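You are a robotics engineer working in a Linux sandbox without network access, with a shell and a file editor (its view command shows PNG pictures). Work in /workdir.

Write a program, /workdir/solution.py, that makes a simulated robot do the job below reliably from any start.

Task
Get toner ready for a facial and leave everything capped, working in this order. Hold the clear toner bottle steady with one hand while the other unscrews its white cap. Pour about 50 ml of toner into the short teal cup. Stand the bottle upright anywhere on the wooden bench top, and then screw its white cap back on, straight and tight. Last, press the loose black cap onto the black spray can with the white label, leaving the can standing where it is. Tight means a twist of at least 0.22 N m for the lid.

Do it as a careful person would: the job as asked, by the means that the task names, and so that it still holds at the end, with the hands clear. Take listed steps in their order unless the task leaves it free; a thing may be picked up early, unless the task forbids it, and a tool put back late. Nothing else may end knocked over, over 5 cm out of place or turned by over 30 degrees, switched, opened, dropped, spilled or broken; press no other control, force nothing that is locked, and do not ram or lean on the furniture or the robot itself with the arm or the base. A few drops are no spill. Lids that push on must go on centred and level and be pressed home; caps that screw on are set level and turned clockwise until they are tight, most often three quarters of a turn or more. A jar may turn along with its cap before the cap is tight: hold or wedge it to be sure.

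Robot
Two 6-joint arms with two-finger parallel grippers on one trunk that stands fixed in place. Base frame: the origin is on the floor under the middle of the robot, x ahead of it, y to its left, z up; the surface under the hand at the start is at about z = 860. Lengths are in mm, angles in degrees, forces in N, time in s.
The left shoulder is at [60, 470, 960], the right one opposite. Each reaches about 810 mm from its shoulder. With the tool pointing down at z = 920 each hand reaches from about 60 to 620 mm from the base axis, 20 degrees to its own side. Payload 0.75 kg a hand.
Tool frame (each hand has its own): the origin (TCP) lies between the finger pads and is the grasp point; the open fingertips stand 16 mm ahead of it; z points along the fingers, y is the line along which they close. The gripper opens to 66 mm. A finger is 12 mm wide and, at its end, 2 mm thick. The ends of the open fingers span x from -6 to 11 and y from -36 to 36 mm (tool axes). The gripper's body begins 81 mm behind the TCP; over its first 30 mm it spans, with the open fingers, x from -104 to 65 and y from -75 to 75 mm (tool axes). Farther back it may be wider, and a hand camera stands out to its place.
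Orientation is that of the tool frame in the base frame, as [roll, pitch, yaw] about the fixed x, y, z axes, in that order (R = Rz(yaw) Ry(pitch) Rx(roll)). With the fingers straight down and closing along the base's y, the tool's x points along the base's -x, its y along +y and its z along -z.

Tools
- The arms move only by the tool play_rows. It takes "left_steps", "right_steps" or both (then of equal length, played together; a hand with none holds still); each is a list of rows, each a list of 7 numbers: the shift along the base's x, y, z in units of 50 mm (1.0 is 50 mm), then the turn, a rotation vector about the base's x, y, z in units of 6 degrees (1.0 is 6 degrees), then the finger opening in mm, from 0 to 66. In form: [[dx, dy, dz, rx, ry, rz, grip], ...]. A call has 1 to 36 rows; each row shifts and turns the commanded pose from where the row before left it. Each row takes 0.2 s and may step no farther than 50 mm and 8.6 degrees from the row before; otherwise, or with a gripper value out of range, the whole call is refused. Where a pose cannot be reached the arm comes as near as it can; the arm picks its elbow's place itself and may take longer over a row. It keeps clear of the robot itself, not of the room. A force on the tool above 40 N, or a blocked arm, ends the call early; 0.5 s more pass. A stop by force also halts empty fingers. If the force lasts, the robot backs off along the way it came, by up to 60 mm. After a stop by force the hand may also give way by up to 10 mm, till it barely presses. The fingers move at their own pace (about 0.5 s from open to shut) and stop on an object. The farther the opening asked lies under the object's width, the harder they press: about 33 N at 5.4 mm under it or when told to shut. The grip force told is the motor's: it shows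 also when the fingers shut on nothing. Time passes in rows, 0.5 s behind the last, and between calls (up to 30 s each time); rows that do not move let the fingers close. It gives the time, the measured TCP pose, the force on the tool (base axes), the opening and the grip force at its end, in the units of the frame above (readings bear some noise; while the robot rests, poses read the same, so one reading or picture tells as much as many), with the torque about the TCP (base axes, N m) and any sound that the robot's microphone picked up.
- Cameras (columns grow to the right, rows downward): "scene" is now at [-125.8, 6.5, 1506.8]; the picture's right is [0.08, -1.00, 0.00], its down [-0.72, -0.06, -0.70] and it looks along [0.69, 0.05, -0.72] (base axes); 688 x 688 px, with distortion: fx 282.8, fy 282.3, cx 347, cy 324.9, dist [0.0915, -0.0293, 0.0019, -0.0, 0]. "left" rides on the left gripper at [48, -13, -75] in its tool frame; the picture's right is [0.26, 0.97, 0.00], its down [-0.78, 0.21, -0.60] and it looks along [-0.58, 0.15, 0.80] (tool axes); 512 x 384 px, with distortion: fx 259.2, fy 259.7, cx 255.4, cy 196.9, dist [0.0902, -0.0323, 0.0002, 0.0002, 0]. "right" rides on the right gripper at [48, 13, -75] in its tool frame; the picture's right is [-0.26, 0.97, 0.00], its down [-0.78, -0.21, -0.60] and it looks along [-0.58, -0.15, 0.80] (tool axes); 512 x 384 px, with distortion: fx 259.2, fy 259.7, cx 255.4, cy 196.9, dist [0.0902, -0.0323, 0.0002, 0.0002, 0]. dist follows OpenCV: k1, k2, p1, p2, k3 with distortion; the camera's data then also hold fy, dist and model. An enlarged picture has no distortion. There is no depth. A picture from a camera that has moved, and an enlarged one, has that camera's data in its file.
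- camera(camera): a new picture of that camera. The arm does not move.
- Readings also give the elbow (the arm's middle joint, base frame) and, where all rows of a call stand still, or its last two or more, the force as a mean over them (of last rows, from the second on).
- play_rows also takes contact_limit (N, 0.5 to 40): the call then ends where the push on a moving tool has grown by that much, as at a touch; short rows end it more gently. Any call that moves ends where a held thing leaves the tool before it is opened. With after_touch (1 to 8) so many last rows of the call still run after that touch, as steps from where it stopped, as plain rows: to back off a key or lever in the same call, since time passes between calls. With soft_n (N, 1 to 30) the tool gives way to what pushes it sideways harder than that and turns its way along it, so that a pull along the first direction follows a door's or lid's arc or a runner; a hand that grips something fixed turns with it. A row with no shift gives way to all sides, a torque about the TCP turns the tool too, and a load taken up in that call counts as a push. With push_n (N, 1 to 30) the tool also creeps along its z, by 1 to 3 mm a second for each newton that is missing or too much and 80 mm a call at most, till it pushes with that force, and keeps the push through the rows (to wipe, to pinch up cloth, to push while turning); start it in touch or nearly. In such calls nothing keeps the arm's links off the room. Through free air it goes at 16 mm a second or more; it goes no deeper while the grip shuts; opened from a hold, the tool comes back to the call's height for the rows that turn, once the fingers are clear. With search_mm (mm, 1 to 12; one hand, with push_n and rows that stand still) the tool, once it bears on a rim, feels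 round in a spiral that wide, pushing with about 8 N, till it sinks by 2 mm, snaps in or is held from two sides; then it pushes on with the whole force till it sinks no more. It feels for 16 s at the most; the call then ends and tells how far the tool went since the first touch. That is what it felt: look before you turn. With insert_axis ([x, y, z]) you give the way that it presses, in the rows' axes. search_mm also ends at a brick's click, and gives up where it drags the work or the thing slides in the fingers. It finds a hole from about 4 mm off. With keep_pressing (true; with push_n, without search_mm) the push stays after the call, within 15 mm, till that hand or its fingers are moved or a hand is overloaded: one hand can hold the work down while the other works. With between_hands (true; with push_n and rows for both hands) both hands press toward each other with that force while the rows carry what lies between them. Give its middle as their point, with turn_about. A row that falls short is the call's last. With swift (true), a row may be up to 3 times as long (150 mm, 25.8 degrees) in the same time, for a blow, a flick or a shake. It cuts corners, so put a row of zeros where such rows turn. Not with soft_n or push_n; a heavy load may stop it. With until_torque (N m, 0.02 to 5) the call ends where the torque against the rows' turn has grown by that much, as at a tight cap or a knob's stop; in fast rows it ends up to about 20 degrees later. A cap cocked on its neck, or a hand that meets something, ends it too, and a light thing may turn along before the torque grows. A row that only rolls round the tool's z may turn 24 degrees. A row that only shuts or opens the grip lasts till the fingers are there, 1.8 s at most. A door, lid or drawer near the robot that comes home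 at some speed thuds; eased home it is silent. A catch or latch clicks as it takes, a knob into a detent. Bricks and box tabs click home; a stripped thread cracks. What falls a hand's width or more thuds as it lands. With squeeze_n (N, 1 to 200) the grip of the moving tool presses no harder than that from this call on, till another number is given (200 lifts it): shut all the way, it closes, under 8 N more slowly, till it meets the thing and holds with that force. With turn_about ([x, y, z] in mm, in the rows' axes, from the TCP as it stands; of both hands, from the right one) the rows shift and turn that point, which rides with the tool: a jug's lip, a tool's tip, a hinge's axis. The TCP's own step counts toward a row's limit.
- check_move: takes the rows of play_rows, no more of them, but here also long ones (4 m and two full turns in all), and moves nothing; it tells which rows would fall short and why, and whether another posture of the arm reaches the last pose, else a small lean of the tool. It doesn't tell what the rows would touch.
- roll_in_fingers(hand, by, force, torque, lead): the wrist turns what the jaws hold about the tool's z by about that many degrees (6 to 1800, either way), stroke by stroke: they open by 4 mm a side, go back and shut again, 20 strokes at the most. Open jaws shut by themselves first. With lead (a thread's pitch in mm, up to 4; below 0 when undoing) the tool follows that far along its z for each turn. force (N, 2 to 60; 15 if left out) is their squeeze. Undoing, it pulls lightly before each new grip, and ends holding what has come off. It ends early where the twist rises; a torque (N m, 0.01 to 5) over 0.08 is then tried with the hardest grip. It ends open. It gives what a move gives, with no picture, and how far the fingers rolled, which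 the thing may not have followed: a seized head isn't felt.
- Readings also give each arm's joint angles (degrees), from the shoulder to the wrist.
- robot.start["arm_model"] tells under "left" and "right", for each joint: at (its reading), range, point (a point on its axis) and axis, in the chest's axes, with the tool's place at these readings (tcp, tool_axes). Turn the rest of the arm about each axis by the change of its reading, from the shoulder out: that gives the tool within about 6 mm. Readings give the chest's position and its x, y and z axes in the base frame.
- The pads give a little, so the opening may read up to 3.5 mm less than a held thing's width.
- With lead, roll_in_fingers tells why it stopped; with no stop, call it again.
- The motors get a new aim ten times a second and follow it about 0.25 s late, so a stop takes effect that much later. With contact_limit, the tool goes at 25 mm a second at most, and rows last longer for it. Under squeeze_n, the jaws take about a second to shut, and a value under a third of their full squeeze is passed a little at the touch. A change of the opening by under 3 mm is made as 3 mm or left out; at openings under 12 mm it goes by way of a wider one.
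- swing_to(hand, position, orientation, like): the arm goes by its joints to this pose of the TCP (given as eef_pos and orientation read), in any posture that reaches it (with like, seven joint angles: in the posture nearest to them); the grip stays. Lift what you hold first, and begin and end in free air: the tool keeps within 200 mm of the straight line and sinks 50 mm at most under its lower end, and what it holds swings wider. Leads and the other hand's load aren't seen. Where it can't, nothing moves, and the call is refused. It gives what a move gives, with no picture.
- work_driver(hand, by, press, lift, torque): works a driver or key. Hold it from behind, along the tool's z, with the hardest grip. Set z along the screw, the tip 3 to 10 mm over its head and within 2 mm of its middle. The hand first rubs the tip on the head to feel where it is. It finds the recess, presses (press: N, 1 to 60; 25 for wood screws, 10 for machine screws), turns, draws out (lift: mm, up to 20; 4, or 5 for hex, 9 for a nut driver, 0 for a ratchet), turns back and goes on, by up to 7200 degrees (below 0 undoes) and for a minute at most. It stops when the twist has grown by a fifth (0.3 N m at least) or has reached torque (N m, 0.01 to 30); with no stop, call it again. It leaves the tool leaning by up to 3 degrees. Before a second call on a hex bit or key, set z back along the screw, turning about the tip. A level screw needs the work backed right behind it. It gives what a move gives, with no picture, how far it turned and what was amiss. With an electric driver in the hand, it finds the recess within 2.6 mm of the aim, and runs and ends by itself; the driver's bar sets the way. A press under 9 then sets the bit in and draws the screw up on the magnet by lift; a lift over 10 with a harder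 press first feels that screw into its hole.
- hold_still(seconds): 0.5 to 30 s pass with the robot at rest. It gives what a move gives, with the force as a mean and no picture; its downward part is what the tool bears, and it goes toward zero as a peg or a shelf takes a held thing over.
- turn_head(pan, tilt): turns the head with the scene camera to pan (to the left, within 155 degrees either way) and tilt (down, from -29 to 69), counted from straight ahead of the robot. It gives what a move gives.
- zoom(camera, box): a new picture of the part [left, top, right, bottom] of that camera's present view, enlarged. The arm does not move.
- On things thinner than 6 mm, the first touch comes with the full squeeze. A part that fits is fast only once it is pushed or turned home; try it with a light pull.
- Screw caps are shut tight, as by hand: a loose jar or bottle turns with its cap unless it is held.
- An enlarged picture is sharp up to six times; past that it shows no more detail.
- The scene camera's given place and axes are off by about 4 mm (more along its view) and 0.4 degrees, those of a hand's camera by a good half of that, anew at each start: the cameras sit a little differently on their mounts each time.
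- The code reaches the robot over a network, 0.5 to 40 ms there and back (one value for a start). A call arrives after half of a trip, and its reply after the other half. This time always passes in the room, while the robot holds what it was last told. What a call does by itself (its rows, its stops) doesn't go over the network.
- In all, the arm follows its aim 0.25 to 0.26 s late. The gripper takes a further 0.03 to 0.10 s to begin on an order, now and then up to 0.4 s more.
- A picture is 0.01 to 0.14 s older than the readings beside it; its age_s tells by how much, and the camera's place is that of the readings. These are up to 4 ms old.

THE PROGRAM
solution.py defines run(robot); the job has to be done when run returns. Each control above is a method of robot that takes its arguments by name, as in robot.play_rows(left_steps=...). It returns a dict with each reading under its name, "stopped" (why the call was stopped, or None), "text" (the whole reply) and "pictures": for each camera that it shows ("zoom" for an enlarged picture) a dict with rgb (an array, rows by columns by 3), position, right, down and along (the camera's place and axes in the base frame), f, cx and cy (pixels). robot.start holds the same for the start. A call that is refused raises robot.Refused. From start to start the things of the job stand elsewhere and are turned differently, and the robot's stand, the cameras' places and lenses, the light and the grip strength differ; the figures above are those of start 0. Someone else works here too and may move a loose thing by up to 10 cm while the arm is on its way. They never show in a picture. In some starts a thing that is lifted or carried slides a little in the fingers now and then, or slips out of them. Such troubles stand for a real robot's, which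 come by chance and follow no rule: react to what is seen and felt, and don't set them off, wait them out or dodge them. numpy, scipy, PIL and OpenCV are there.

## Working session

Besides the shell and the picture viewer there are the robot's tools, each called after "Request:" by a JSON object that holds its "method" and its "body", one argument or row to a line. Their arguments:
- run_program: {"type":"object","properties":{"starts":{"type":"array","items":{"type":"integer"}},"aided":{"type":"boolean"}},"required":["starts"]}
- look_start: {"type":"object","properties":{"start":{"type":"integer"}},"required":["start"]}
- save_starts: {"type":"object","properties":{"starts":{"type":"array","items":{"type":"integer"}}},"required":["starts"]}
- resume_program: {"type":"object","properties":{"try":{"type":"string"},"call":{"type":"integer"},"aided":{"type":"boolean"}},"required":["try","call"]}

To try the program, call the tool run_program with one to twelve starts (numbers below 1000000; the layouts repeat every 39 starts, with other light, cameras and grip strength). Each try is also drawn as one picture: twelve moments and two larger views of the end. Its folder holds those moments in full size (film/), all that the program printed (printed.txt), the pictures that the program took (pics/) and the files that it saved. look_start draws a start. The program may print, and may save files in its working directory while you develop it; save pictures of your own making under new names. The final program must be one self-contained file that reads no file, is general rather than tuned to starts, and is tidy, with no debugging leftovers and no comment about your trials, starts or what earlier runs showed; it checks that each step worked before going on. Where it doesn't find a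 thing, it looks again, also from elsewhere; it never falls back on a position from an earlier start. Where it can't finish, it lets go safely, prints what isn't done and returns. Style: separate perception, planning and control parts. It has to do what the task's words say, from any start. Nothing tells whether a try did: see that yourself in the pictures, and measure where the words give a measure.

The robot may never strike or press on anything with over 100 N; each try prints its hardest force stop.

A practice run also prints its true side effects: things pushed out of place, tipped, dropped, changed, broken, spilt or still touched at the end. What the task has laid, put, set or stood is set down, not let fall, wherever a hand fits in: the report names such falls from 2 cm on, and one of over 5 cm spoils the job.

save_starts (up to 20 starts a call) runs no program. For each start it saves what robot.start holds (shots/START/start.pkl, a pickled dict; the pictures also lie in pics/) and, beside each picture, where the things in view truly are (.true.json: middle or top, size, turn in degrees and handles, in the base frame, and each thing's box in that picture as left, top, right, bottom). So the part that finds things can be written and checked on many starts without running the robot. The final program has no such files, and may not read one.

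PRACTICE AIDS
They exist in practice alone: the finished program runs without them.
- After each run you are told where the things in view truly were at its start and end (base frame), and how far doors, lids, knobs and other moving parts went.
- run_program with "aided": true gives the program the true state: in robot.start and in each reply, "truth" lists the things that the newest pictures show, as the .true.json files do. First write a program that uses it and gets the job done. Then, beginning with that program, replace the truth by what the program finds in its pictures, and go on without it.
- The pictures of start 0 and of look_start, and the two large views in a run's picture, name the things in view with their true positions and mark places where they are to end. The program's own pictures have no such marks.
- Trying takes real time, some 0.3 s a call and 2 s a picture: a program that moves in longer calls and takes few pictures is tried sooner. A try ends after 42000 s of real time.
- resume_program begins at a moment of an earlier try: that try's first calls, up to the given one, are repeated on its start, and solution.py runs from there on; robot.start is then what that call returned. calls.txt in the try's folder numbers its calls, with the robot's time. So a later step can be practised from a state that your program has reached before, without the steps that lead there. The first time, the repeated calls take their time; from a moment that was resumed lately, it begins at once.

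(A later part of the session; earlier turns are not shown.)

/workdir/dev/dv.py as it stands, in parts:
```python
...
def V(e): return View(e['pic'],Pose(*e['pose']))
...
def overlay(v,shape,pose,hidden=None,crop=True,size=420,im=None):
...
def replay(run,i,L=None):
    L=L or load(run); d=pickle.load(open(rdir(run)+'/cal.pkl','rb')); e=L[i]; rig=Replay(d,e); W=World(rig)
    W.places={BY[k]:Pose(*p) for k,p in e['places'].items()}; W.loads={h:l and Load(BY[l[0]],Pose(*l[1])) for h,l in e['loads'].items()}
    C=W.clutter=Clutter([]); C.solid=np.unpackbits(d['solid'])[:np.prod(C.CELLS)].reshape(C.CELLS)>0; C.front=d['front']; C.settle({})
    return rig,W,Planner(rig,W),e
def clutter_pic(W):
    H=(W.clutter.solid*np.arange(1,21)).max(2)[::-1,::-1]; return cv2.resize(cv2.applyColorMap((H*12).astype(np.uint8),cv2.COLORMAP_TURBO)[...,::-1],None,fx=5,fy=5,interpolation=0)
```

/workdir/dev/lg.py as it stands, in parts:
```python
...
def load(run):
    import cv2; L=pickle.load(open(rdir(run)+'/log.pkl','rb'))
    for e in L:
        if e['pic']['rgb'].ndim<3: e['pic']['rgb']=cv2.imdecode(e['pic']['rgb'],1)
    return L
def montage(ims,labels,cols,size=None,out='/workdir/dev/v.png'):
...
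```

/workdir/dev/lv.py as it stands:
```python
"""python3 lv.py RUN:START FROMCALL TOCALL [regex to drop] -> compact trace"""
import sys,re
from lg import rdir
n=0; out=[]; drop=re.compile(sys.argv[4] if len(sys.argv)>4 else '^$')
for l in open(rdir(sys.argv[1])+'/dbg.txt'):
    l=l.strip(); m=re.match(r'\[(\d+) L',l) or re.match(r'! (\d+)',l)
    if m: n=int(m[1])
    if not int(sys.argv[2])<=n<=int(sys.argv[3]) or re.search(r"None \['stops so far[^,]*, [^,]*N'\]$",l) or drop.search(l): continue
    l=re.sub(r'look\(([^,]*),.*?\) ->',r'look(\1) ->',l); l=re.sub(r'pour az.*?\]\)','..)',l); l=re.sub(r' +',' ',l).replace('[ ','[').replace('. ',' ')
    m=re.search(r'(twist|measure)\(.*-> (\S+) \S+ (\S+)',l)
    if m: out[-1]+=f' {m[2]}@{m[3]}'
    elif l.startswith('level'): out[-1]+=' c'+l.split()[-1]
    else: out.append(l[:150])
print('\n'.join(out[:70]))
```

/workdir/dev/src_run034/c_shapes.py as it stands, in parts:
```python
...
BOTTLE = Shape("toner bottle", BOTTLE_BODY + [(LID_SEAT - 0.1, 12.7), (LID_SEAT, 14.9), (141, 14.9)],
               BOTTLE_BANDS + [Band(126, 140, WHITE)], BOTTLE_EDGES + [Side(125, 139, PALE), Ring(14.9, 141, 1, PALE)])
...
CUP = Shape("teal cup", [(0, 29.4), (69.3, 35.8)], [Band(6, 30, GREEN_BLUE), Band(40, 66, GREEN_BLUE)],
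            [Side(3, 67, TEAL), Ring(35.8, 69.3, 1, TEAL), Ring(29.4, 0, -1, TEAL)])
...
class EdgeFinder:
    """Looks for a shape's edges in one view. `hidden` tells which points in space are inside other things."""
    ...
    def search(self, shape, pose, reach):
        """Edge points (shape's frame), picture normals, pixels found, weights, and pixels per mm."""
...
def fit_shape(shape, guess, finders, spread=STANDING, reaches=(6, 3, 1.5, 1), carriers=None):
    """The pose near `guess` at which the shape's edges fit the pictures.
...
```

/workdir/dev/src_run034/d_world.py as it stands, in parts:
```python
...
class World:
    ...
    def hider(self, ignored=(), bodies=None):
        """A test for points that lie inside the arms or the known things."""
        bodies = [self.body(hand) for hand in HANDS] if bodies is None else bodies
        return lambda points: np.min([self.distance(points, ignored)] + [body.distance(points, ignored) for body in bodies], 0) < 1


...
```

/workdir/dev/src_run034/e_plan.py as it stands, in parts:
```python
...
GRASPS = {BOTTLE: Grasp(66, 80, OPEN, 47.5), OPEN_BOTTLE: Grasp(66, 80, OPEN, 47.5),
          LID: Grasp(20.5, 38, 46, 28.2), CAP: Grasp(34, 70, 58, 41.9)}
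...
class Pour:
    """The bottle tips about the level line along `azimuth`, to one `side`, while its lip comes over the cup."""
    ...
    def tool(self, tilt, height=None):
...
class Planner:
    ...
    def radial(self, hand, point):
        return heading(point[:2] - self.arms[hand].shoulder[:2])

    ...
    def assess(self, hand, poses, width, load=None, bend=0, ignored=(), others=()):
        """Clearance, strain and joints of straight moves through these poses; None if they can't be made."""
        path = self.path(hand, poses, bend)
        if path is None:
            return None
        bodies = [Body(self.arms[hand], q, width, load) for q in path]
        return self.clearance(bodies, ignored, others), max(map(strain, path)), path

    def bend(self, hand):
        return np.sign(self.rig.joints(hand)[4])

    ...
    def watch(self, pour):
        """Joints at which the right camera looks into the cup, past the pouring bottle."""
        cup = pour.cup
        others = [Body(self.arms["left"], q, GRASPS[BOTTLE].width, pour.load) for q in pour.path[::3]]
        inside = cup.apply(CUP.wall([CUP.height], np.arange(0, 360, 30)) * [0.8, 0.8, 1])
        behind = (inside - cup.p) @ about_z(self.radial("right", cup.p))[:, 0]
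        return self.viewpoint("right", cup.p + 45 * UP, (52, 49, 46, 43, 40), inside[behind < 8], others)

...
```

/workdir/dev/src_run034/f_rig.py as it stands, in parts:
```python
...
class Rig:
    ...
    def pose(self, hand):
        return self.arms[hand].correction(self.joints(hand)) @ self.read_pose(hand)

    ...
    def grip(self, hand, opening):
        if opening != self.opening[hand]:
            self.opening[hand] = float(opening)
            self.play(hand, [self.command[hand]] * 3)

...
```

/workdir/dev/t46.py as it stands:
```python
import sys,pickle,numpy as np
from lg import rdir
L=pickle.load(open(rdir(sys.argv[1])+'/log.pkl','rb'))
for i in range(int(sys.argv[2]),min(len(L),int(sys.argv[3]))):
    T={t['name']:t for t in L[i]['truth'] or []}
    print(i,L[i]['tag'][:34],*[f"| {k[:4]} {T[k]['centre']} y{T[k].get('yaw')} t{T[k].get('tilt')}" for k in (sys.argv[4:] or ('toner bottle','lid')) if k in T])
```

View /workdir/dev/v.png

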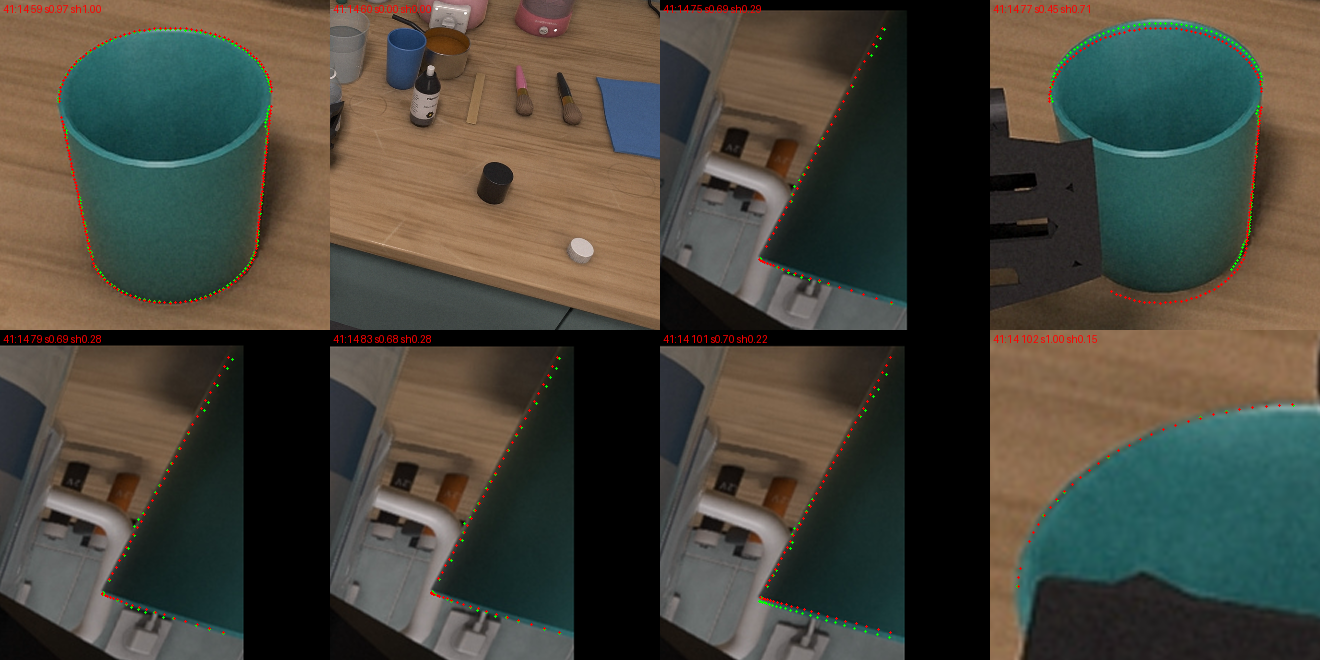

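```bash
cd /workdir/dev; python3 lv.py 41:21 135 200 | cut -c1-170 | head -24; echo ------; python3 lv.py 41:22 120 290 "check_grip|release" | cut -c1-170
```

```text
[139 L62 t173] lift(right,22.11)
L63 check_grip(right,(scene)) -> True grip[-3.3 -0.4 21 ] tilt0.3 mid[294.2 -198.5 171.4] true[289 -202 171.]
[141 L63 t174] set_down(right,.)
L64 put_aside(right) -> right q[24 2 117 4 64 3.] [354.2 -321 21.1] az27
L66 check_grip(right,(scene)) -> True grip[-2.5 -0.4 21.2] tilt0.2 mid[358.4 -320.3 38 ] true[352 -325 38.]
[147 L66 t185] release(right,46)
L68 look(white cap) -> [357.9 -319.5 0 ] true[351 -324 9.]
[153 L68 t192] pour()
[153 L68 t192] lift(left)
L69 check_grip(left,(scene)) -> True grip[69 -0.1 10.7] tilt1.6 mid[296.6 -197.7 86 ] true[290 -201 89.]
[155 L69 t193] aim_pour()
L70 pour() -> pour az9 side-1 h[160, 151, 167, 144, 127, 99, 92, 92] q[68 1 155 85 -78 -19.]
L71 look(teal cup) -> None true[312 416 35.]
[159 L71 t202] find(teal cup)
L72 search(teal cup,(.),([308 421.2 860 ])) -> None
L73 look(teal cup) -> [308.1 421.3 -0 ] true[312 416 35.]
L73 watch(..) -> None
EXC aim_pour Trouble('the right camera cannot look into the cup')
EXC pour Trouble('the right camera cannot look into the cup')
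[166 L73 t213] let_go()
[167 L73 t216] set_down(left,.)
L74 put_aside(left) -> left q[59 -3 157 52 -64 -14.] [337.5 260 69.8] az-17
L76 check_grip(left,(scene)) -> True grip[68.3 -0.4 9.9] tilt0.7 mid[335.9 262.1 98.1] true[336 256 100.]
[173 L76 t224] release(left,66.00)
------
! 135 play_rows stopped in row 8 (right hand): the held thing left the tool; the commanded pose is now the measured one ['stopped in row 8 (right hand
EXC unscrew Stopped('the right arm stopped: stopped in row 8 (right hand): the held thing left the tool; the commanded pose is now the measured one')
EXC uncap Stopped('the right arm stopped: stopped in row 8 (right hand): the held thing left the tool; the commanded pose is now the measured one')
[135 L51 t167] let_go()
[144 L51 t183] uncap()
[144 L51 t183] steady_bottle()
L53 look(toner bottle) -> [294.6 -79.9 0 ] true[293 -77 69.]
L53 steadying(toner bottle) -> left q[68 19 127 -4 -48 -2.] [294.6 -79.9 66 ] az-67
[146 L53 t183] take(toner bottle,.)
L55 look(toner bottle) -> [294.5 -80 0 ] true[293 -77 69.]
L55 steadying(toner bottle) -> left q[68 19 127 -4 -48 -2.] [294.5 -80 66 ] az-67
L57 look(toner bottle) -> [294.6 -80 0 ] true[293 -77 69.]
L57 close(left,toner bottle) -> None left [296.3 -80 69.6] F[0.3 -3.5 -1.7] w46.2 ff32.9
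L57 lean(left,5) -> None left [296 -79.7 69 ] F[-1.3 -1.6 2.8] w46.2 ff32.9
[164 L57 t201] unscrew()
L58 look_at_part(white cap,[295.4 -79 123 ],(toner bottle,open bottle)) -> [298.5 -77.9 123 ] true[296 -75 135.]
L60 close(right,white cap) -> None right [297.6 -75.4 144.4] F[5.8 11 5.5] w28.3 ff33.2
L60 close(right,white cap) -> None right [298.6 -76.8 146.8] F[-6.1 -8.9 -0.4] w28.3 ff32.8
L60 close(right,white cap) -> None right [297.9 -77 146.9] F[1.4 2.6 2.4] w28.3 ff32.6
L60 lid_comes_off() -> True right [301.2 -78.2 165.5] F[-6.8 -11.6 -8.1] w28.3 ff33.1 left [294.8 -79.9 69.3] F[-0.2 -0.8 2.3] w46.2 ff33.0
[184 L60 t233] lift(right,22.02)
[186 L61 t234] set_down(right,.)
L62 put_aside(right) -> right q[40 -2 119 0 62 -2.] [310.7 -259.2 30.2] az40
L66 look(white cap) -> [308.9 -261.3 0 ] true[308 -260 9.]
[198 L66 t251] pour()
[198 L66 t251] lift(left)
[200 L67 t252] aim_pour()
L68 pour() -> pour az-24 side1 h[160, 151, 171, 142, 128, 95, 92, 92] q[-11 1 158 -44 -68 10.]
L70 look(teal cup) -> [364.6 334.8 -0 ] true[369 339 35.]
L70 watch(..) -> [65.6 22.5 63.5 31.4 25.3 121.6]
L72 look(teal cup) -> [364.6 334.9 -0 ] true[369 339 35.] c0.21
EXC measure Trouble('the cup is no longer under the bottle')
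EXC pour Trouble('the cup is no longer under the bottle')
[211 L73 t272] let_go()
[213 L73 t279] set_down(left,.)
L74 put_aside(left) -> left q[-1 17 126 -45 -55 20.] [551.3 379 67.8] az-30
L78 look(open bottle) -> [545.6 377.8 -0 ] true[555 382 69.]
[226 L78 t298] pour()
[226 L78 t298] take(open bottle,.)
L80 look(open bottle) -> [545.6 377.9 -0 ] true[555 382 69.]
L80 take(left,open bottle,(10,20)) -> left q[-14 8 130 -82 -54 40.] [545.6 377.9 66 ] az-41
L82 look(open bottle) -> [545.6 377.8 -0 ] true[555 382 69.]
L82 close(left,open bottle) -> None left [543.9 377.4 64.8] F[11.9 0.8 -3.1] w48.4 ff33.1
[238 L82 t311] lift(left)
[240 L83 t312] aim_pour()
L85 look(teal cup) -> [364.3 334.8 -0 ] true[369 339 35.]
L85 pour() -> pour az-24 side1 h[160, 151, 163, 141, 129, 96, 92, 92] q[-10 -10 155 -55 -45 26.]
! 243 play_rows stopped in row 6 (left hand): the held thing left the tool; the commanded pose is now the measured one ['stopped in row 6 (left hand):
EXC aim_pour Stopped('the left arm stopped: stopped in row 6 (left hand): the held thing left the tool; the commanded pose is now the measured one')
EXC pour Stopped('the left arm stopped: stopped in row 6 (left hand): the held thing left the tool; the commanded pose is now the measured one')
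[243 L85 t315] let_go()
[247 L85 t324] pour()
[247 L85 t324] take(open bottle,.)
L87 look(open bottle) -> None true[526 377 69.]
[249 L87 t324] find(open bottle)
L88 search(open bottle,(.),([487.1 393.8 860 ])) -> [517.7 373.4 -0 ]
L89 look(open bottle) -> [517.9 373.5 -0 ] true[526 377 69.]
L89 take(left,open bottle,(10,20)) -> left q[-19 11 126 -96 -65 43.] [517.9 373.5 66 ] az-52
L91 look(open bottle) -> [517.8 373.3 -0 ] true[526 377 69.]
L91 close(left,open bottle) -> None left [519.1 374.6 65.7] F[4.7 -0.1 0.3] w47.6 ff33.0
[264 L91 t340] lift(left)
[266 L92 t341] aim_pour()
L94 look(teal cup) -> [364.3 334.7 -0 ] true[369 339 35.]
L94 pour() -> pour az-24 side1 h[160, 151, 163, 141, 128, 116, 92, 92] q[-9 -10 155 -55 -45 26.]
L96 look(teal cup) -> [364.4 334.8 -0 ] true[369 339 35.]
L96 watch(..) -> [65.5 22.5 63.5 31.4 25.3 121.6]
L98 look(teal cup) -> [364.3 334.7 -0 ] true[369 339 35.] c0.20
EXC measure Trouble('the cup is no longer under the bottle')
EXC pour Trouble('the cup is no longer under the bottle')
[277 L99 t352] let_go()
```

```bash
cd /workdir/dev; python3 lv.py 41:22 108 137 | cut -c1-190; python3 t46.py 41:22 46 54 2>&1 | cut -c1-200 | head -14; python3 - <<'E'
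from dv import *
L=load('41:22'); ims=[];lab=[]
for i in (71,72,97,98):
    rig,W,pl,e=replay('41:22',i,L); v=V(e); hid=W.hider((CUP,))
    if e['cam'].startswith('right'):
        f=fit_shape(CUP,W.places[CUP],[EdgeFinder(v,hid)],(8,8,3,.3,.3)); print(i,e['cam'],f.pose.p-W.places[CUP].p,f.support,f.share,v.pose.p)
        ims+= [cv2.resize(v.rgb,(440,330)),overlay(v,CUP,f.pose,hid,size=330)]; lab+=[i,i]
montage(ims,lab,2)
E
```

```text
[113 L48 t136] unscrew()
L49 look_at_part(white cap,[288.9 -81.3 123 ],(toner bottle,open bottle)) -> [289.6 -80.9 123 ] true[290 -79 133.]
L51 close(right,white cap) -> None right [289.8 -78.9 144.3] F[-0.8 -0.4 1 ] w28.3 ff33.2
L51 close(right,white cap) -> None right [289.3 -79.8 146.5] F[-0.7 0.7 2.5] w28.3 ff33.0
L51 close(right,white cap) -> None right [289.7 -78.7 147.2] F[-1.6 -4.4 2 ] w28.3 ff33.0
! 135 play_rows stopped in row 8 (right hand): the held thing left the tool; the commanded pose is now the measured one ['stopped in row 8 (right hand
EXC unscrew Stopped('the right arm stopped: stopped in row 8 (right hand): the held thing left the tool; the commanded pose is now the measured one')
EXC uncap Stopped('the right arm stopped: stopped in row 8 (right hand): the held thing left the tool; the commanded pose is now the measured one')
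[135 L51 t167] let_go()
[135 L51 t167] release(right,46.00)
46 106:steady_bottle/take/doubtful | tone [290.0, -79.0, 929.0] y10.0 t0 | lid [290.0, -79.0, 992.0] y10.0 t0
47 107:steady_bottle/take/look | tone [290.0, -79.0, 929.0] y10.0 t0 | lid [290.0, -79.0, 992.0] y10.0 t0
48 114:uncap/unscrew/look_at_part | tone [290.0, -79.0, 929.0] y9.0 t0 | lid [290.0, -79.0, 993.0] y9.0 t0
49 115:uncap/unscrew/doubtful | tone [290.0, -79.0, 929.0] y9.0 t0 | lid [290.0, -79.0, 993.0] y9.0 t0
50 117:uncap/unscrew/doubtful | tone [290.0, -79.0, 929.0] y9.0 t0 | lid [290.0, -78.0, 993.0] y9.0 t0
51 145:uncap/steady_bottle/doubtful | tone [293.0, -77.0, 929.0] y16.0 t0
52 146:uncap/steady_bottle/look | tone [293.0, -77.0, 929.0] y16.0 t0
53 147:steady_bottle/take/doubtful | tone [293.0, -77.0, 929.0] y16.0 t0
72 right_zoom [12.94  0.69 -8.21] 0.7522898562511995 1.0 [ 272.01   92.78 1234.58]
98 right_zoom [12.61  0.12 -7.44] 0.6527510001687071 1.0 [ 272.85   94.21 1227.77]
```

View /workdir/dev/v.png

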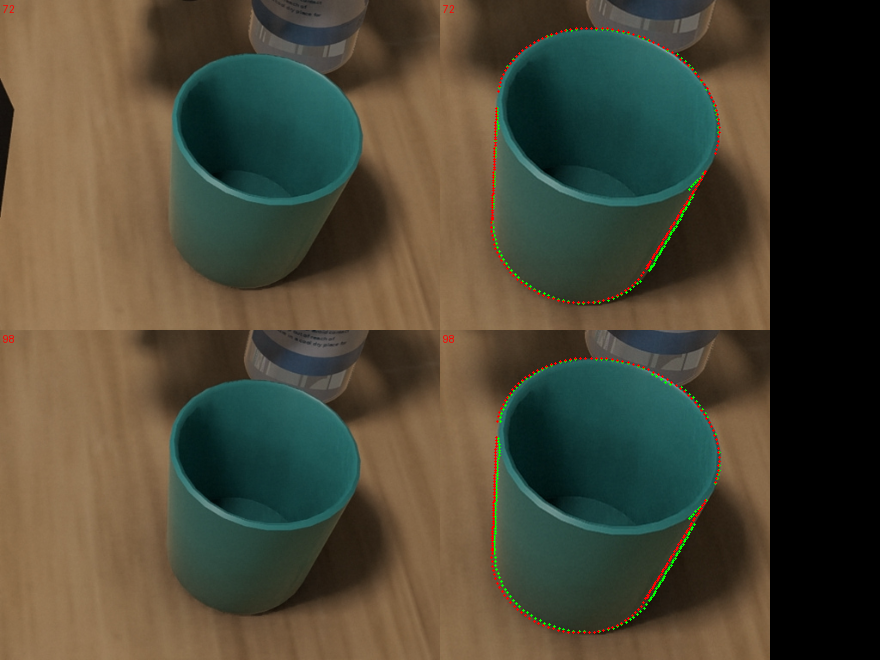

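```bash
cd /workdir/dev; cat > t48.py <<'E'
from dv import *
import sys,time
for run,i in eval(sys.argv[1]):
    rig,W,pl,e=replay(run,i); load_,cup,bend=W.loads['left'],W.places[CUP],pl.bend('left')
    print(run,i,'cup',cup.p,'grip',load_.grip.p,'radial',pl.radial('left',cup.p))
    for side in (1,-1):
        for aside in range(-90,91,10):
            row=[]
            for extra in (0,20,45):
                plan=Pour(load_,cup,pl.radial('left',cup.p)+aside,side,extra)
                v=pl.assess('left',[plan.tool(t) for t in Pour.TILTS],GRASPS[BOTTLE].width,load_,bend,(CUP,))
                if v:
                    plan.path=v[2]; w=''
                    if v[0]>6 and not any('W' in r for r in row):
                        t=time.time(); w='W' if pl.watch(plan) is not None else 'x'; w+='%.0fs'%(time.time()-t)
                    row.append('e%d c%.0f s%.0f %s'%(extra,v[0],v[1],w))
            if row: print(' side',side,'aside',aside,' | '.join(row))
E
python3 t48.py "[('41:14',59),('41:21',69)]"
```

```text
41:14 59 cup [509.16 276.01 860.  ] grip [63.25 -0.79 10.14] radial -23.348083587870875
 side 1 aside -70 e0 c-21 s1  | e20 c-21 s2  | e45 c-17 s2 
 side 1 aside -60 e0 c-13 s0  | e20 c-13 s0  | e45 c-10 s0 
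 side 1 aside -50 e0 c-4 s0  | e20 c-3 s0  | e45 c-2 s0 
 side 1 aside -40 e0 c6 s0  | e20 c6 s0  | e45 c6 s0 
 side 1 aside -30 e0 c6 s0  | e20 c6 s0  | e45 c6 s0 
 side 1 aside -20 e0 c6 s0  | e20 c6 s0  | e45 c6 s0 
 side 1 aside -10 e0 c6 s0  | e20 c6 s0  | e45 c6 s0 
 side 1 aside 0 e0 c6 s0  | e20 c6 s0  | e45 c6 s0 
 side 1 aside 10 e0 c6 s0  | e20 c6 s0  | e45 c6 s0 
 side 1 aside 20 e0 c6 s0  | e20 c6 s0  | e45 c6 s0 
 side 1 aside 30 e0 c6 s0  | e20 c6 s0  | e45 c6 s0 
 side 1 aside 40 e0 c6 s0  | e20 c6 s0  | e45 c6 s3 
 side 1 aside 50 e0 c8 s1 W1s | e20 c6 s3  | e45 c6 s5 
 side 1 aside 60 e0 c13 s4 W1s | e20 c9 s5  | e45 c6 s7 
 side -1 aside -60 e0 c6 s2  | e20 c6 s4  | e45 c6 s6 
 side -1 aside -50 e0 c6 s0  | e20 c6 s2  | e45 c6 s4 
 side -1 aside -40 e0 c6 s0  | e20 c6 s0  | e45 c6 s2 
 side -1 aside -30 e0 c7 s0 W2s | e20 c7 s0  | e45 c6 s0 
 side -1 aside -20 e0 c17 s0 W2s | e20 c15 s0  | e45 c11 s0 
 side -1 aside -10 e0 c24 s0 x2s | e20 c28 s0 x2s | e45 c24 s0 W2s
 side -1 aside 0 e0 c24 s0 x2s | e20 c29 s0 x2s | e45 c31 s0 x2s
 side -1 aside 10 e0 c23 s0 x2s | e20 c20 s0 x2s | e45 c22 s0 x2s
 side -1 aside 20 e0 c17 s0 x2s | e20 c11 s0 x2s | e45 c12 s0 x2s
 side -1 aside 30 e0 c9 s0 x2s | e20 c7 s0 x2s | e45 c6 s0 x2s
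 side -1 aside 40 e0 c6 s0  | e20 c6 s0  | e45 c6 s0 
 side -1 aside 50 e0 c6 s0  | e20 c6 s0  | e45 c6 s0 
 side -1 aside 60 e0 c6 s0  | e20 c6 s0  | e45 c6 s0 
 side -1 aside 70 e0 c6 s1  | e20 c6 s2  | e45 c6 s2 
41:21 69 cup [307.99 421.25 860.  ] grip [68.96 -0.13 10.73] radial -11.135914889567504
 side 1 aside -70 e0 c10 s0 W0s
 side 1 aside -60 e0 c16 s0 W0s | e20 c26 s0  | e45 c37 s0 
 side 1 aside -50 e0 c20 s0 W0s | e20 c31 s0  | e45 c46 s0 
 side 1 aside -40 e0 c20 s0 W0s | e20 c34 s0  | e45 c46 s0 
 side 1 aside -30 e0 c20 s0 W0s | e20 c26 s0  | e45 c42 s0 
 side 1 aside -20 e0 c13 s0 W0s | e20 c21 s0  | e45 c38 s0 
 side -1 aside 20 e0 c28 s0 x1s | e20 c48 s0 x1s | e45 c63 s0 x1s
 side -1 aside 30 e0 c28 s0 x1s | e20 c48 s0 x1s | e45 c63 s0 x1s
 side -1 aside 40 e0 c28 s0 x1s | e20 c48 s0 x1s | e45 c63 s0 x1s
 side -1 aside 50 e0 c28 s0 x1s | e20 c48 s0 x1s | e45 c63 s0 x1s
 side -1 aside 60 e0 c28 s0 x1s | e20 c48 s0 x1s | e45 c50 s0 x1s
 side -1 aside 70 e0 c28 s0 x1s | e20 c36 s0 x1s
```

```bash
cd /workdir/dev; python3 - <<'E'
from dv import *
ims=[]
for run,i in (('41:14',59),('41:21',69)):
    rig,W,pl,e=replay(run,i); im=clutter_pic(W).copy()
    for s,p in W.places.items():
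        u=int((144.5-(p.p[1]+440)/8)*5); v=int((71.5-(p.p[0]-200)/8)*5); cv2.circle(im,(u,v),int(s.radius/8*5),(255,255,255),1)
    ims.append(im)
L=load('41:14'); ims.append(L[6]['pic']['rgb']); ims.append(L[7]['pic']['rgb'])
montage(ims,['14','21','',''],2,size=640)
E
```

```text
(no output)
```

View /workdir/dev/v.png

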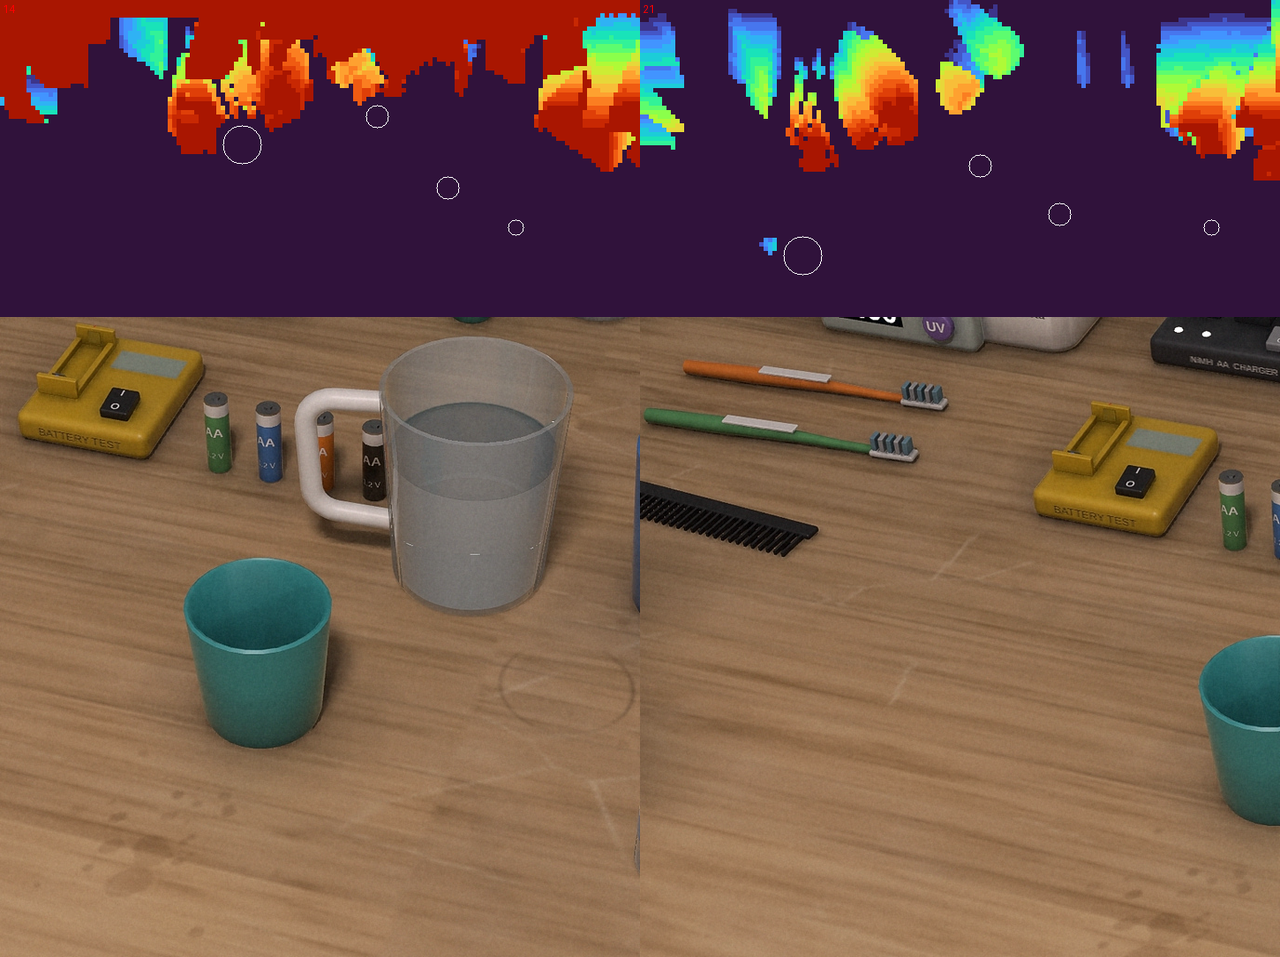

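```bash
cd /workdir/dev; python3 - <<'E'
import re,glob,pickle,numpy as np
from lg import *
for d in sorted(glob.glob('/workdir/runs/034_*')+glob.glob('/workdir/runs/041_*')):
    L=pickle.load(open(d+'/log.pkl','rb'))
    T=open(d+'/dbg.txt').read()
    for i,e in enumerate(L):
        if e['tag'].endswith('/look') and not e['cam'].startswith('scene'):
            m=re.search(r'L%d look\(([^,]*),\[([^\]]*)\]\) -> (.*) true(.*)'%(i+1),T)
            if m and not d.endswith('t14'): print(d[-11:],i,e['cam'],e['tag'][-30:],m[1],' '.join(m[2].split()),'->',' '.join(m[3].split()),' '.join(m[4].split()))
E
python3 lv.py 41:19 300 460 "lean|release" | cut -c1-170 | head -60
```

```text
034_start10 93 right_zoom teady_bottle/find_by_hand/look toner bottle 314.6 -43.2 0. -> [314.1 -42.4 -0. ] [343. -82. 25.]
034_start10 122 right_zoom 351:take/find_by_hand/look toner bottle 314.6 -43.8 -0. -> [314.6 -43.2 0. ] [343. -82. 25.]
034_start10 125 left_zoom 357:steady_bottle/take/look toner bottle 314.6 -43.2 0. -> None [343. -82. 25.]
034_start10 152 right_zoom 406:take/find_by_hand/look toner bottle 314.8 -43.7 0. -> [314.7 -43.3 0. ] [343. -82. 25.]
034_start10 181 right_zoom teady_bottle/find_by_hand/look toner bottle 342.8 -80.5 0. -> None [343. -82. 25.]
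[307 L139 t335] start_lid()
[307 L139 t335] take(white cap,.)
L141 look(white cap) -> [368.1 -334.1 -0 ] true[372 -335 9.]
L141 take(right,white cap,(90)) -> right q[26 2 115 -4 61 2.] [368.1 -334.1 20.5] az24
L143 look(white cap) -> [368.8 -334.3 -0 ] true[372 -335 9.]
L143 close(right,white cap) -> None right [368.3 -334.3 21.3] F[5.1 1.1 11.5] w28.3 ff32.8
[314 L143 t341] lift(right)
L144 check_grip(right,(scene)) -> True grip[-0.3 0 22.5] tilt0.1 mid[366.8 -334.5 33.9] true[370 -335 35.]
[316 L144 t342] seat_lid()
L145 look_at_part(bottle's collar,[306.4 -219.5 119.3],(toner bottle,open bottle)) -> [306.2 -220.5 119.3] true[310 -222 69.]
L146 lid_azimuth([306.2 -220.5 979.3]) -> right q[47 -2 95 -4 85 -78.] [306.4 -220.8 163.5] az-235
L149 check_grip(right,(scene,right)) -> True grip[-0.1 0.2 23 ] tilt0.8 mid[306.1 -221 169.2] true[309 -222 170.]
L150 look_at_part(bottle's collar,[306.7 -219.7 119.3],(toner bottle,open bottle)) -> [306.9 -220.9 119.3] true[310 -222 69.]
L151 check_grip(right) -> True grip[0.5 -1 23 ] tilt0.3 mid[306.1 -220.3 153.4] true[308 -221 155.]
L151 lid_height() -> 136.49 right [305.5 -219.6 159.5] F[5.2 9.4 20.6] w28.3 ff33.6
L151 lid_height() -> 136.48 right [305.5 -219.6 159.4] F[5.2 10.7 23.2] w28.3 ff33.2
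L151 lid_height() -> 136.39 right [305.4 -219.6 159.4] F[2.8 6.1 20.8] w28.3 ff33.4
L152 look_at_part(bottle's collar,[306.7 -219.7 119.3],(toner bottle,open bottle)) -> [306.9 -220.8 119.3] true[310 -222 69.]
L153 check_grip(right) -> True grip[0.8 -1.1 23 ] tilt0.1 mid[307.8 -221 153.2] true[309 -222 155.]
L153 lid_height() -> 136.43 right [305.9 -219.7 159.4] F[4.6 7.4 22.9] w28.3 ff33.1
L153 lid_height() -> 136.43 right [306 -219.6 159.4] F[5.2 6.8 23.6] w28.3 ff33.1
L153 lid_height() -> 136.51 right [306 -219.6 159.5] F[6.9 8.9 23.2] w28.3 ff33.2
L154 look_at_part(bottle's collar,[306.8 -219.8 119.3],(toner bottle,open bottle)) -> [306.8 -220.7 119.3] true[310 -222 69.]
L155 check_grip(right) -> True grip[0.9 -0.9 23 ] tilt0.3 mid[306.7 -220.8 151.2] true[308 -222 153.]
L155 lid_height() -> 136.76 right [307.4 -219.9 159.7] F[9.8 10.6 14.6] w28.3 ff32.7
L155 lid_height() -> 136.70 right [307.4 -219.9 159.7] F[3.5 4.4 11.4] w28.3 ff32.9
L155 lid_height() -> 136.70 right [307.4 -219.9 159.7] F[5.8 5.7 14.7] w28.3 ff32.7
L156 look_at_part(bottle's collar,[306.9 -219.8 119.3],(toner bottle,open bottle)) -> [306.8 -220.7 119.3] true[310 -222 69.]
L157 check_grip(right) -> True grip[1.1 -0.9 23 ] tilt0.2 mid[306.9 -220.1 152.4] true[308 -221 154.]
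L157 lid_height() -> 136.43 right [303.9 -219.4 159.4] F[5.8 9.4 19.6] w28.3 ff33.0
L157 lid_height() -> 136.41 right [304.1 -219.4 159.4] F[5.3 7.1 21.3] w28.3 ff34.0
L157 lid_height() -> 136.43 right [304.1 -219.5 159.4] F[0.3 2.7 18.8] w28.3 ff32.7
L158 look_at_part(bottle's collar,[307 -219.9 119.3],(toner bottle,open bottle)) -> [307 -220.6 119.3] true[310 -222 69.]
L159 check_grip(right) -> True grip[0.7 -1 23 ] tilt0.2 mid[307.3 -220.9 153.2] true[309 -222 155.]
L159 lid_height() -> 136.43 right [304.9 -218.7 159.4] F[3.3 5.8 22.2] w28.3 ff33.2
L159 lid_height() -> 136.51 right [305 -218.7 159.5] F[4.8 7.6 22.7] w28.3 ff32.8
L159 lid_height() -> 136.40 right [305 -218.6 159.4] F[2.9 4.9 22.6] w28.3 ff33.0
L160 look_at_part(bottle's collar,[307 -219.8 119.3],(toner bottle,open bottle)) -> [307.2 -220.6 119.3] true[310 -222 69.]
L161 check_grip(right) -> True grip[0.8 -1.1 23 ] tilt0.3 mid[307.3 -220.2 153.8] true[309 -221 155.]
L161 lid_height() -> 136.42 right [306.4 -221 159.4] F[6.3 7.7 21.6] w28.3 ff33.2
L161 lid_height() -> 136.20 right [306.7 -220.7 159.2] F[5.2 7.6 22 ] w28.3 ff33.3
L161 lid_height() -> 135.99 right [306.6 -220.7 159 ] F[6.8 9.5 22.9] w28.3 ff33.2
EXC seat_lid Trouble('the white cap does not go onto the neck')
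EXC start_lid Trouble('the white cap does not go onto the neck')
EXC recap Trouble('the white cap does not go onto the neck')
[431 L161 t432] let_go()
[431 L161 t432] set_down(right,.)
L162 put_aside(right) -> right q[25 3 115 -4 61 3.] [369.6 -338.4 23 ] az23
L164 check_grip(right,(scene)) -> True grip[-0.9 -1 23.8] tilt0.6 mid[371.7 -340.2 41 ] true[374 -340 43.]
L166 look(white cap) -> [368.3 -340 -0 ] true[372 -341 9.]
[448 L166 t459] recap()
[448 L166 t459] steady_bottle()
L168 look(open bottle) -> [307.5 -220.5 0 ] true[311 -222 69.]
L168 steadying(open bottle) -> left q[78 39 89 47 -34 -35.] [307.5 -220.5 66 ] az-55
[450 L168 t459] take(open bottle,.)
L170 look(open bottle) -> [307.4 -220.6 0 ] true[311 -222 69.]
L170 steadying(open bottle) -> left q[78 39 89 47 -34 -35.] [307.4 -220.6 66 ] az-55
L172 look(open bottle) -> [307.5 -220.5 0 ] true[311 -222 69.]
L172 close(left,open bottle) -> None left [306.9 -220.6 64.7] F[0.5 -3 -2.4] w47.4 ff33.5
```

```bash
cd /workdir/dev; grep -l search_mm *.py src*/*.py | head; grep -n -B2 -A4 search_mm $(grep -l search_mm e*.py | tail -2) | cut -c1-220 | head -50; grep -il "search\|spiral\|felt" ../runs/0[0-2]*/printed.txt | head
```

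```text
e15.py
9-            rig.move('right',over(143,dx,dy),mm=3,within=.6); st('start')
10-            r=rig.call('play_rows',right_steps=[[0,0,0,0,0,0,0]]*8,push_n=5); say(r['text'].split('head pan')[1]); st('pushed')
11:            if dx or dy: r=rig.call('play_rows',right_steps=[[0,0,0,0,0,0,0]]*8,push_n=8,search_mm=5); say(r['text'].split('head pan')[1]); st('searched')
12-            rig.call('hold_still',seconds=2); st('still')
13-            rig.command['right']=rig.read_pose('right'); rig.move('right',over(150),mm=3); st('up 150'); 
14-            say(rig.move('right',over(170),mm=3,contact_limit=.5)); st('resync')
15-    finally: savelog()
```

```bash
cd /workdir/dev; cat e15.py | cut -c1-200; for d in ../runs/0[12]*; do if grep -qi "searched" $d/*.txt 2>/dev/null; then echo $d; grep -i -B3 "searched" $d/dbg.txt $d/printed.txt 2>/dev/null | cut -c1-330 | head -24; fi; done
```

```text
def run(robot):
    rig,d=restore(robot,'over0'); T=d['T']; A=rig.arms['right']; held=Pose(*d['held']); g=Pose(*d['g']); K=Pose(np.array([327.,-72,979.05]),d['K'][1])
    def over(h,dx=0,dy=0):
        R0=tool_axes(heading(K.p-A.shoulder),90,-80)@g.R; R=turn_between(R0[:,2],K.axis)@R0
        return Pose(K.apply([dx,dy,h-COLLAR_SEAT]),R)@g.inverse()
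    def st(tag): say(tag,'cap at',K.inverse().apply((rig.pose('right')@g).p)+[0,0,COLLAR_SEAT]); show(rig,'right'); truth(rig)
    try:
        for dx,dy in((0,0),(0,3.),(3,0)):
            rig.move('right',over(143,dx,dy),mm=3,within=.6); st('start')
            r=rig.call('play_rows',right_steps=[[0,0,0,0,0,0,0]]*8,push_n=5); say(r['text'].split('head pan')[1]); st('pushed')
            if dx or dy: r=rig.call('play_rows',right_steps=[[0,0,0,0,0,0,0]]*8,push_n=8,search_mm=5); say(r['text'].split('head pan')[1]); st('searched')
            rig.call('hold_still',seconds=2); st('still')
            rig.command['right']=rig.read_pose('right'); rig.move('right',over(150),mm=3); st('up 150'); 
            say(rig.move('right',over(170),mm=3,contact_limit=.5)); st('resync')
    finally: savelog()
../runs/020_start0
../runs/020_start0/dbg.txt-      truth {'name': 'lid', 'centre': [320.0, -66.0, 1007.0], 'yaw': 29.0, 'tilt': 2, 'foot_top_z': [998.0, 1017.0]}
../runs/020_start0/dbg.txt-   ! 36 play_rows None ['the right tool went since the first touch: [0.0, -7.4, 0.4]']
../runs/020_start0/dbg.txt-, tilt: [4.5, 45.9]
../runs/020_start0/dbg.txt:searched cap at [  1.56  -1.45 139.01]
--
../runs/020_start0/dbg.txt-      truth {'name': 'lid', 'centre': [324.0, -71.0, 1008.0], 'yaw': 29.0, 'tilt': 1, 'foot_top_z': [998.0, 1017.0]}
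../runs/020_start0/dbg.txt-   ! 58 play_rows None ['the right tool went since the first touch: [-0.3, -4.5, -0.1]']
../runs/020_start0/dbg.txt-, tilt: [4.5, 45.9]
../runs/020_start0/dbg.txt:searched cap at [  6.02  -2.77 138.59]
```

```bash
cd /workdir/dev; cat > t49.py <<'E'
import re,glob,pickle,sys,numpy as np
np.set_printoptions(suppress=True,precision=1,linewidth=200,floatmode='fixed',sign=' ')
A=lambda s:np.array(s.split(),float)
rows=[]
for d in sorted(sum([glob.glob(f'/workdir/runs/{int(r):03d}_*') for r in sys.argv[1:]],[])):
    L=pickle.load(open(d+'/log.pkl','rb')); T=open(d+'/dbg.txt').read()
    for m in re.finditer(r"look_at_part\(bottle's collar.*-> \[(.*?)\] true\[(.*?)\]\n *L(\d+) check_grip\(right\) -> (\w+) .*tilt(\S+) mid\[(.*?)\] true\[(.*?)\]\n((?:.*(?:lid_height|lean|stops so far).*\n)+)",T):
        col,tb,i,mid,tl=A(m[1]),A(m[2]),int(m[3])-1,A(m[6]),A(m[7]); hs=re.findall(r'lid_height\(\) -> (\S+) right \[(.*?)\]',m[8])
        e=L[i]; tr={t['name']:t for t in e['truth']}; tb=np.array(tr['toner bottle']['centre']) if 'toner bottle' in tr else tb
        move=A(hs[0][1])-(np.array(e['tool']['right'][0])-[0,0,860]); ok=float(hs[-1][0])<131
        est=(mid-col+move)[:2]; tru=(tl-tb+move)[:2]
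        print(d[-11:].strip('/'),i,'OK ' if ok else 'rim','est',est,'true',tru,'|%.1f|'%np.linalg.norm(tru),'err',est-tru,'tilt',m[5],tr['lid']['tilt'],tr.get('toner bottle',{}).get('tilt'),'h',hs[0][0][:5],hs[2][0][:5])
E
python3 t49.py 34 41
```

```text
(no output)
```

```bash
cd /workdir/dev; grep -A8 "look_at_part(bottle's collar" ../runs/041_start19/dbg.txt | sed -n 10,22p | cut -c1-200
```

```text
    L151 lid_height() -> 136.39 right [ 305.4 -219.6  159.4] F[ 2.8  6.1 20.8] w28.3 ff33.4 
    L152 look_at_part(bottle's collar,[ 306.7 -219.7  119.3],(toner bottle,open bottle)) -> [ 306.9 -220.8  119.3] true[ 310. -222.   69.] 
    L153 check_grip(right) -> True grip[ 0.8 -1.1 23. ] tilt0.1 mid[ 307.8 -221.   153.2] true[ 309. -222.  155.] 
    L153 lid_height() -> 136.43 right [ 305.9 -219.7  159.4] F[ 4.6  7.4 22.9] w28.3 ff33.1 
    L153 lean(right,1.50) -> None right [ 306.  -219.6  159.4] F[ 5.2  6.8 23.6] w28.3 ff33.1 
    L153 lid_height() -> 136.43 right [ 306.  -219.6  159.4] F[ 5.2  6.8 23.6] w28.3 ff33.1 
    L153 lean(right,1.50) -> None right [ 306.  -219.6  159.5] F[ 6.9  8.9 23.2] w28.3 ff33.2 
    L153 lid_height() -> 136.51 right [ 306.  -219.6  159.5] F[ 6.9  8.9 23.2] w28.3 ff33.2 
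    L154 look_at_part(bottle's collar,[ 306.8 -219.8  119.3],(toner bottle,open bottle)) -> [ 306.8 -220.7  119.3] true[ 310. -222.   69.] 
    L155 check_grip(right) -> True grip[ 0.9 -0.9 23. ] tilt0.3 mid[ 306.7 -220.8  151.2] true[ 308. -222.  153.] 
    L155 lid_height() -> 136.76 right [ 307.4 -219.9  159.7] F[ 9.8 10.6 14.6] w28.3 ff32.7 
    L155 lean(right,1.50) -> None right [ 307.4 -219.9  159.7] F[ 3.5  4.4 11.4] w28.3 ff32.9 
    L155 lid_height() -> 136.70 right [ 307.4 -219.9  159.7] F[ 3.5  4.4 11.4] w28.3 ff32.9 
```

```bash
cd /workdir/dev; sed -i 's/true\\\[(.\*?)\\\]\\n/true\\[(.*?)\\] *\\n/g' t49.py; python3 t49.py 34 41 | cut -c1-150
```

```text
034_start1 149 OK  est [-0.1  0.5] true [ 0.4  0.3] |0.5| err [-0.5  0.2] tilt 0.4 2 0 h 132.6 132.6
034_start11 152 OK  est [ 0.2 -0.4] true [-1.1 -0.3] |1.1| err [ 1.3 -0.1] tilt 0.2 2 0 h 134.7 134.7
034_start12 169 rim est [-0.5  0.4] true [-1.8  0.7] |1.9| err [ 1.3 -0.3] tilt 0.1 1 1 h 137.6 137.6
034_start12 171 rim est [ 0.4  0.7] true [ 0.5  1.1] |1.2| err [-0.1 -0.4] tilt 0.2 1 0 h 137.5 137.8
034_start12 173 OK  est [ 1.3  0.2] true [ 0.7  0.7] |1.0| err [ 0.6 -0.5] tilt 0.0 1 1 h 130.6 130.6
034_start2 141 OK  est [ 0.3  0.3] true [-0.5  0.4] |0.6| err [ 0.8 -0.1] tilt 0.2 2 0 h 132.8 132.8
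034_start3 137 OK  est [-0.0  0.0] true [-0.9 -0.7] |1.1| err [ 0.9  0.7] tilt 0.2 1 0 h 130.5 130.5
034_start4 139 rim est [-0.0  1.0] true [-1.2  0.5] |1.3| err [ 1.2  0.5] tilt 0.2 2 0 h 136.5 136.5
034_start4 141 OK  est [ 0.1 -0.2] true [-1.2 -0.8] |1.5| err [ 1.3  0.6] tilt 0.3 2 0 h 133.5 133.5
034_start5 143 rim est [ 0.3 -0.1] true [ 1.0 -1.0] |1.5| err [-0.7  0.9] tilt 0.5 2 0 h 139.0 139.0
034_start5 145 OK  est [ 0.5  0.1] true [ 0.7 -0.6] |0.9| err [-0.2  0.7] tilt 0.9 2 0 h 131.8 131.8
034_start6 145 rim est [-1.2 -0.2] true [-3.4 -0.4] |3.4| err [ 2.2  0.2] tilt 0.7 2 0 h 136.0 136.0
034_start6 147 rim est [-0.8 -0.8] true [-2.7 -0.9] |2.8| err [ 1.9  0.1] tilt 0.2 2 0 h 135.7 135.8
034_start6 149 OK  est [ 1.6 -0.1] true [-0.7 -0.3] |0.8| err [ 2.3  0.2] tilt 0.2 2 0 h 129.5 129.5
034_start7 152 rim est [ 0.8  0.9] true [ 0.0  1.1] |1.1| err [ 0.8 -0.2] tilt 0.7 1 0 h 138.4 138.4
034_start7 154 OK  est [ 0.1  0.3] true [ 0.0  1.1] |1.1| err [ 0.1 -0.8] tilt 0.2 2 0 h 134.9 134.9
034_start8 139 OK  est [-0.1 -0.9] true [-1.7 -1.3] |2.1| err [ 1.6  0.4] tilt 0.9 2 0 h 131.0 131.0
034_start9 132 OK  est [ 0.2  0.3] true [-0.7  0.9] |1.2| err [ 0.9 -0.6] tilt 0.1 0 0 h 129.7 129.7
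041_start10 150 OK  est [-0.1  0.4] true [-0.0  1.3] |1.3| err [-0.1 -0.9] tilt 0.4 2 0 h 137.2 133.9
041_start13 141 OK  est [ 0.3 -0.2] true [-1.0  0.6] |1.2| err [ 1.3 -0.8] tilt 0.1 1 0 h 131.3 131.3
041_start15 143 OK  est [ 0.2  0.4] true [-1.1 -0.5] |1.2| err [ 1.3  0.9] tilt 0.2 2 0 h 131.0 131.0
041_start16 140 rim est [ 0.4  0.2] true [-0.5  0.9] |1.0| err [ 0.9 -0.7] tilt 0.6 1 0 h 137.2 137.5
041_start16 142 rim est [-0.1  1.2] true [-0.9  1.8] |2.0| err [ 0.8 -0.6] tilt 0.3 1 0 h 137.4 137.4
041_start16 144 rim est [ 2.6  0.4] true [ 1.3  0.9] |1.5| err [ 1.3 -0.5] tilt 0.2 1 0 h 137.3 137.4
041_start16 146 rim est [-1.3  0.4] true [-3.2  0.4] |3.2| err [ 1.9  0.0] tilt 0.4 1 0 h 137.2 137.1
041_start16 148 rim est [ 1.0  2.6] true [-0.4  3.1] |3.1| err [ 1.4 -0.5] tilt 0.3 1 0 h 137.4 137.4
041_start16 150 OK  est [ 1.4 -1.2] true [ 0.2 -1.0] |1.0| err [ 1.2 -0.2] tilt 0.1 1 0 h 131.2 131.2
041_start17 140 rim est [-0.3 -0.5] true [-0.8 -0.1] |0.8| err [ 0.5 -0.4] tilt 0.1 1 0 h 137.0 137.1
041_start17 142 OK  est [-0.3 -1.0] true [-1.4 -1.5] |2.1| err [ 1.1  0.5] tilt 0.1 2 0 h 129.6 129.6
041_start18 138 OK  est [-0.0 -0.1] true [-0.0  0.1] |0.1| err [ 0.0 -0.2] tilt 0.1 2 0 h 127.0 127.0
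041_start19 150 rim est [-0.1  1.3] true [-1.3  1.7] |2.1| err [ 1.2 -0.4] tilt 0.3 1 0 h 136.4 136.3
041_start19 152 rim est [ 0.6  0.9] true [-1.3  1.1] |1.7| err [ 1.9 -0.2] tilt 0.1 1 0 h 136.4 136.5
041_start19 154 rim est [ 2.2  0.5] true [ 0.3  0.6] |0.6| err [ 1.9 -0.1] tilt 0.3 1 0 h 136.7 136.7
041_start19 156 rim est [-1.1  0.8] true [-3.2  1.2] |3.4| err [ 2.1 -0.4] tilt 0.2 1 0 h 136.4 136.4
041_start19 158 rim est [-0.6  1.7] true [-1.9  2.0] |2.8| err [ 1.3 -0.3] tilt 0.2 2 0 h 136.4 136.4
041_start19 160 rim est [ 0.9 -0.6] true [-0.2  0.0] |0.2| err [ 1.1 -0.6] tilt 0.3 1 0 h 136.4 135.9
041_start19 183 rim est [ 0.0  0.7] true [-0.3  1.1] |1.1| err [ 0.3 -0.4] tilt 0.2 1 0 h 136.5 136.5
041_start19 185 rim est [ 0.9  0.8] true [-1.3  1.0] |1.7| err [ 2.2 -0.2] tilt 0.2 1 0 h 136.7 136.6
041_start19 187 OK  est [ 1.1 -0.4] true [-0.4 -0.3] |0.5| err [ 1.5 -0.1] tilt 0.2 1 0 h 132.1 132.1
041_start20 142 OK  est [ 0.1  0.6] true [-0.9  0.9] |1.3| err [ 1.0 -0.3] tilt 0.2 1 0 h 132.4 132.4
041_start23 125 rim est [-0.1 -0.4] true [ 0.1 -0.8] |0.8| err [-0.2  0.4] tilt 0.3 2 0 h 138.4 137.6
041_start23 127 OK  est [-0.6 -0.5] true [-1.3 -0.9] |1.6| err [ 0.7  0.4] tilt 0.4 1 1 h 129.4 129.4
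```

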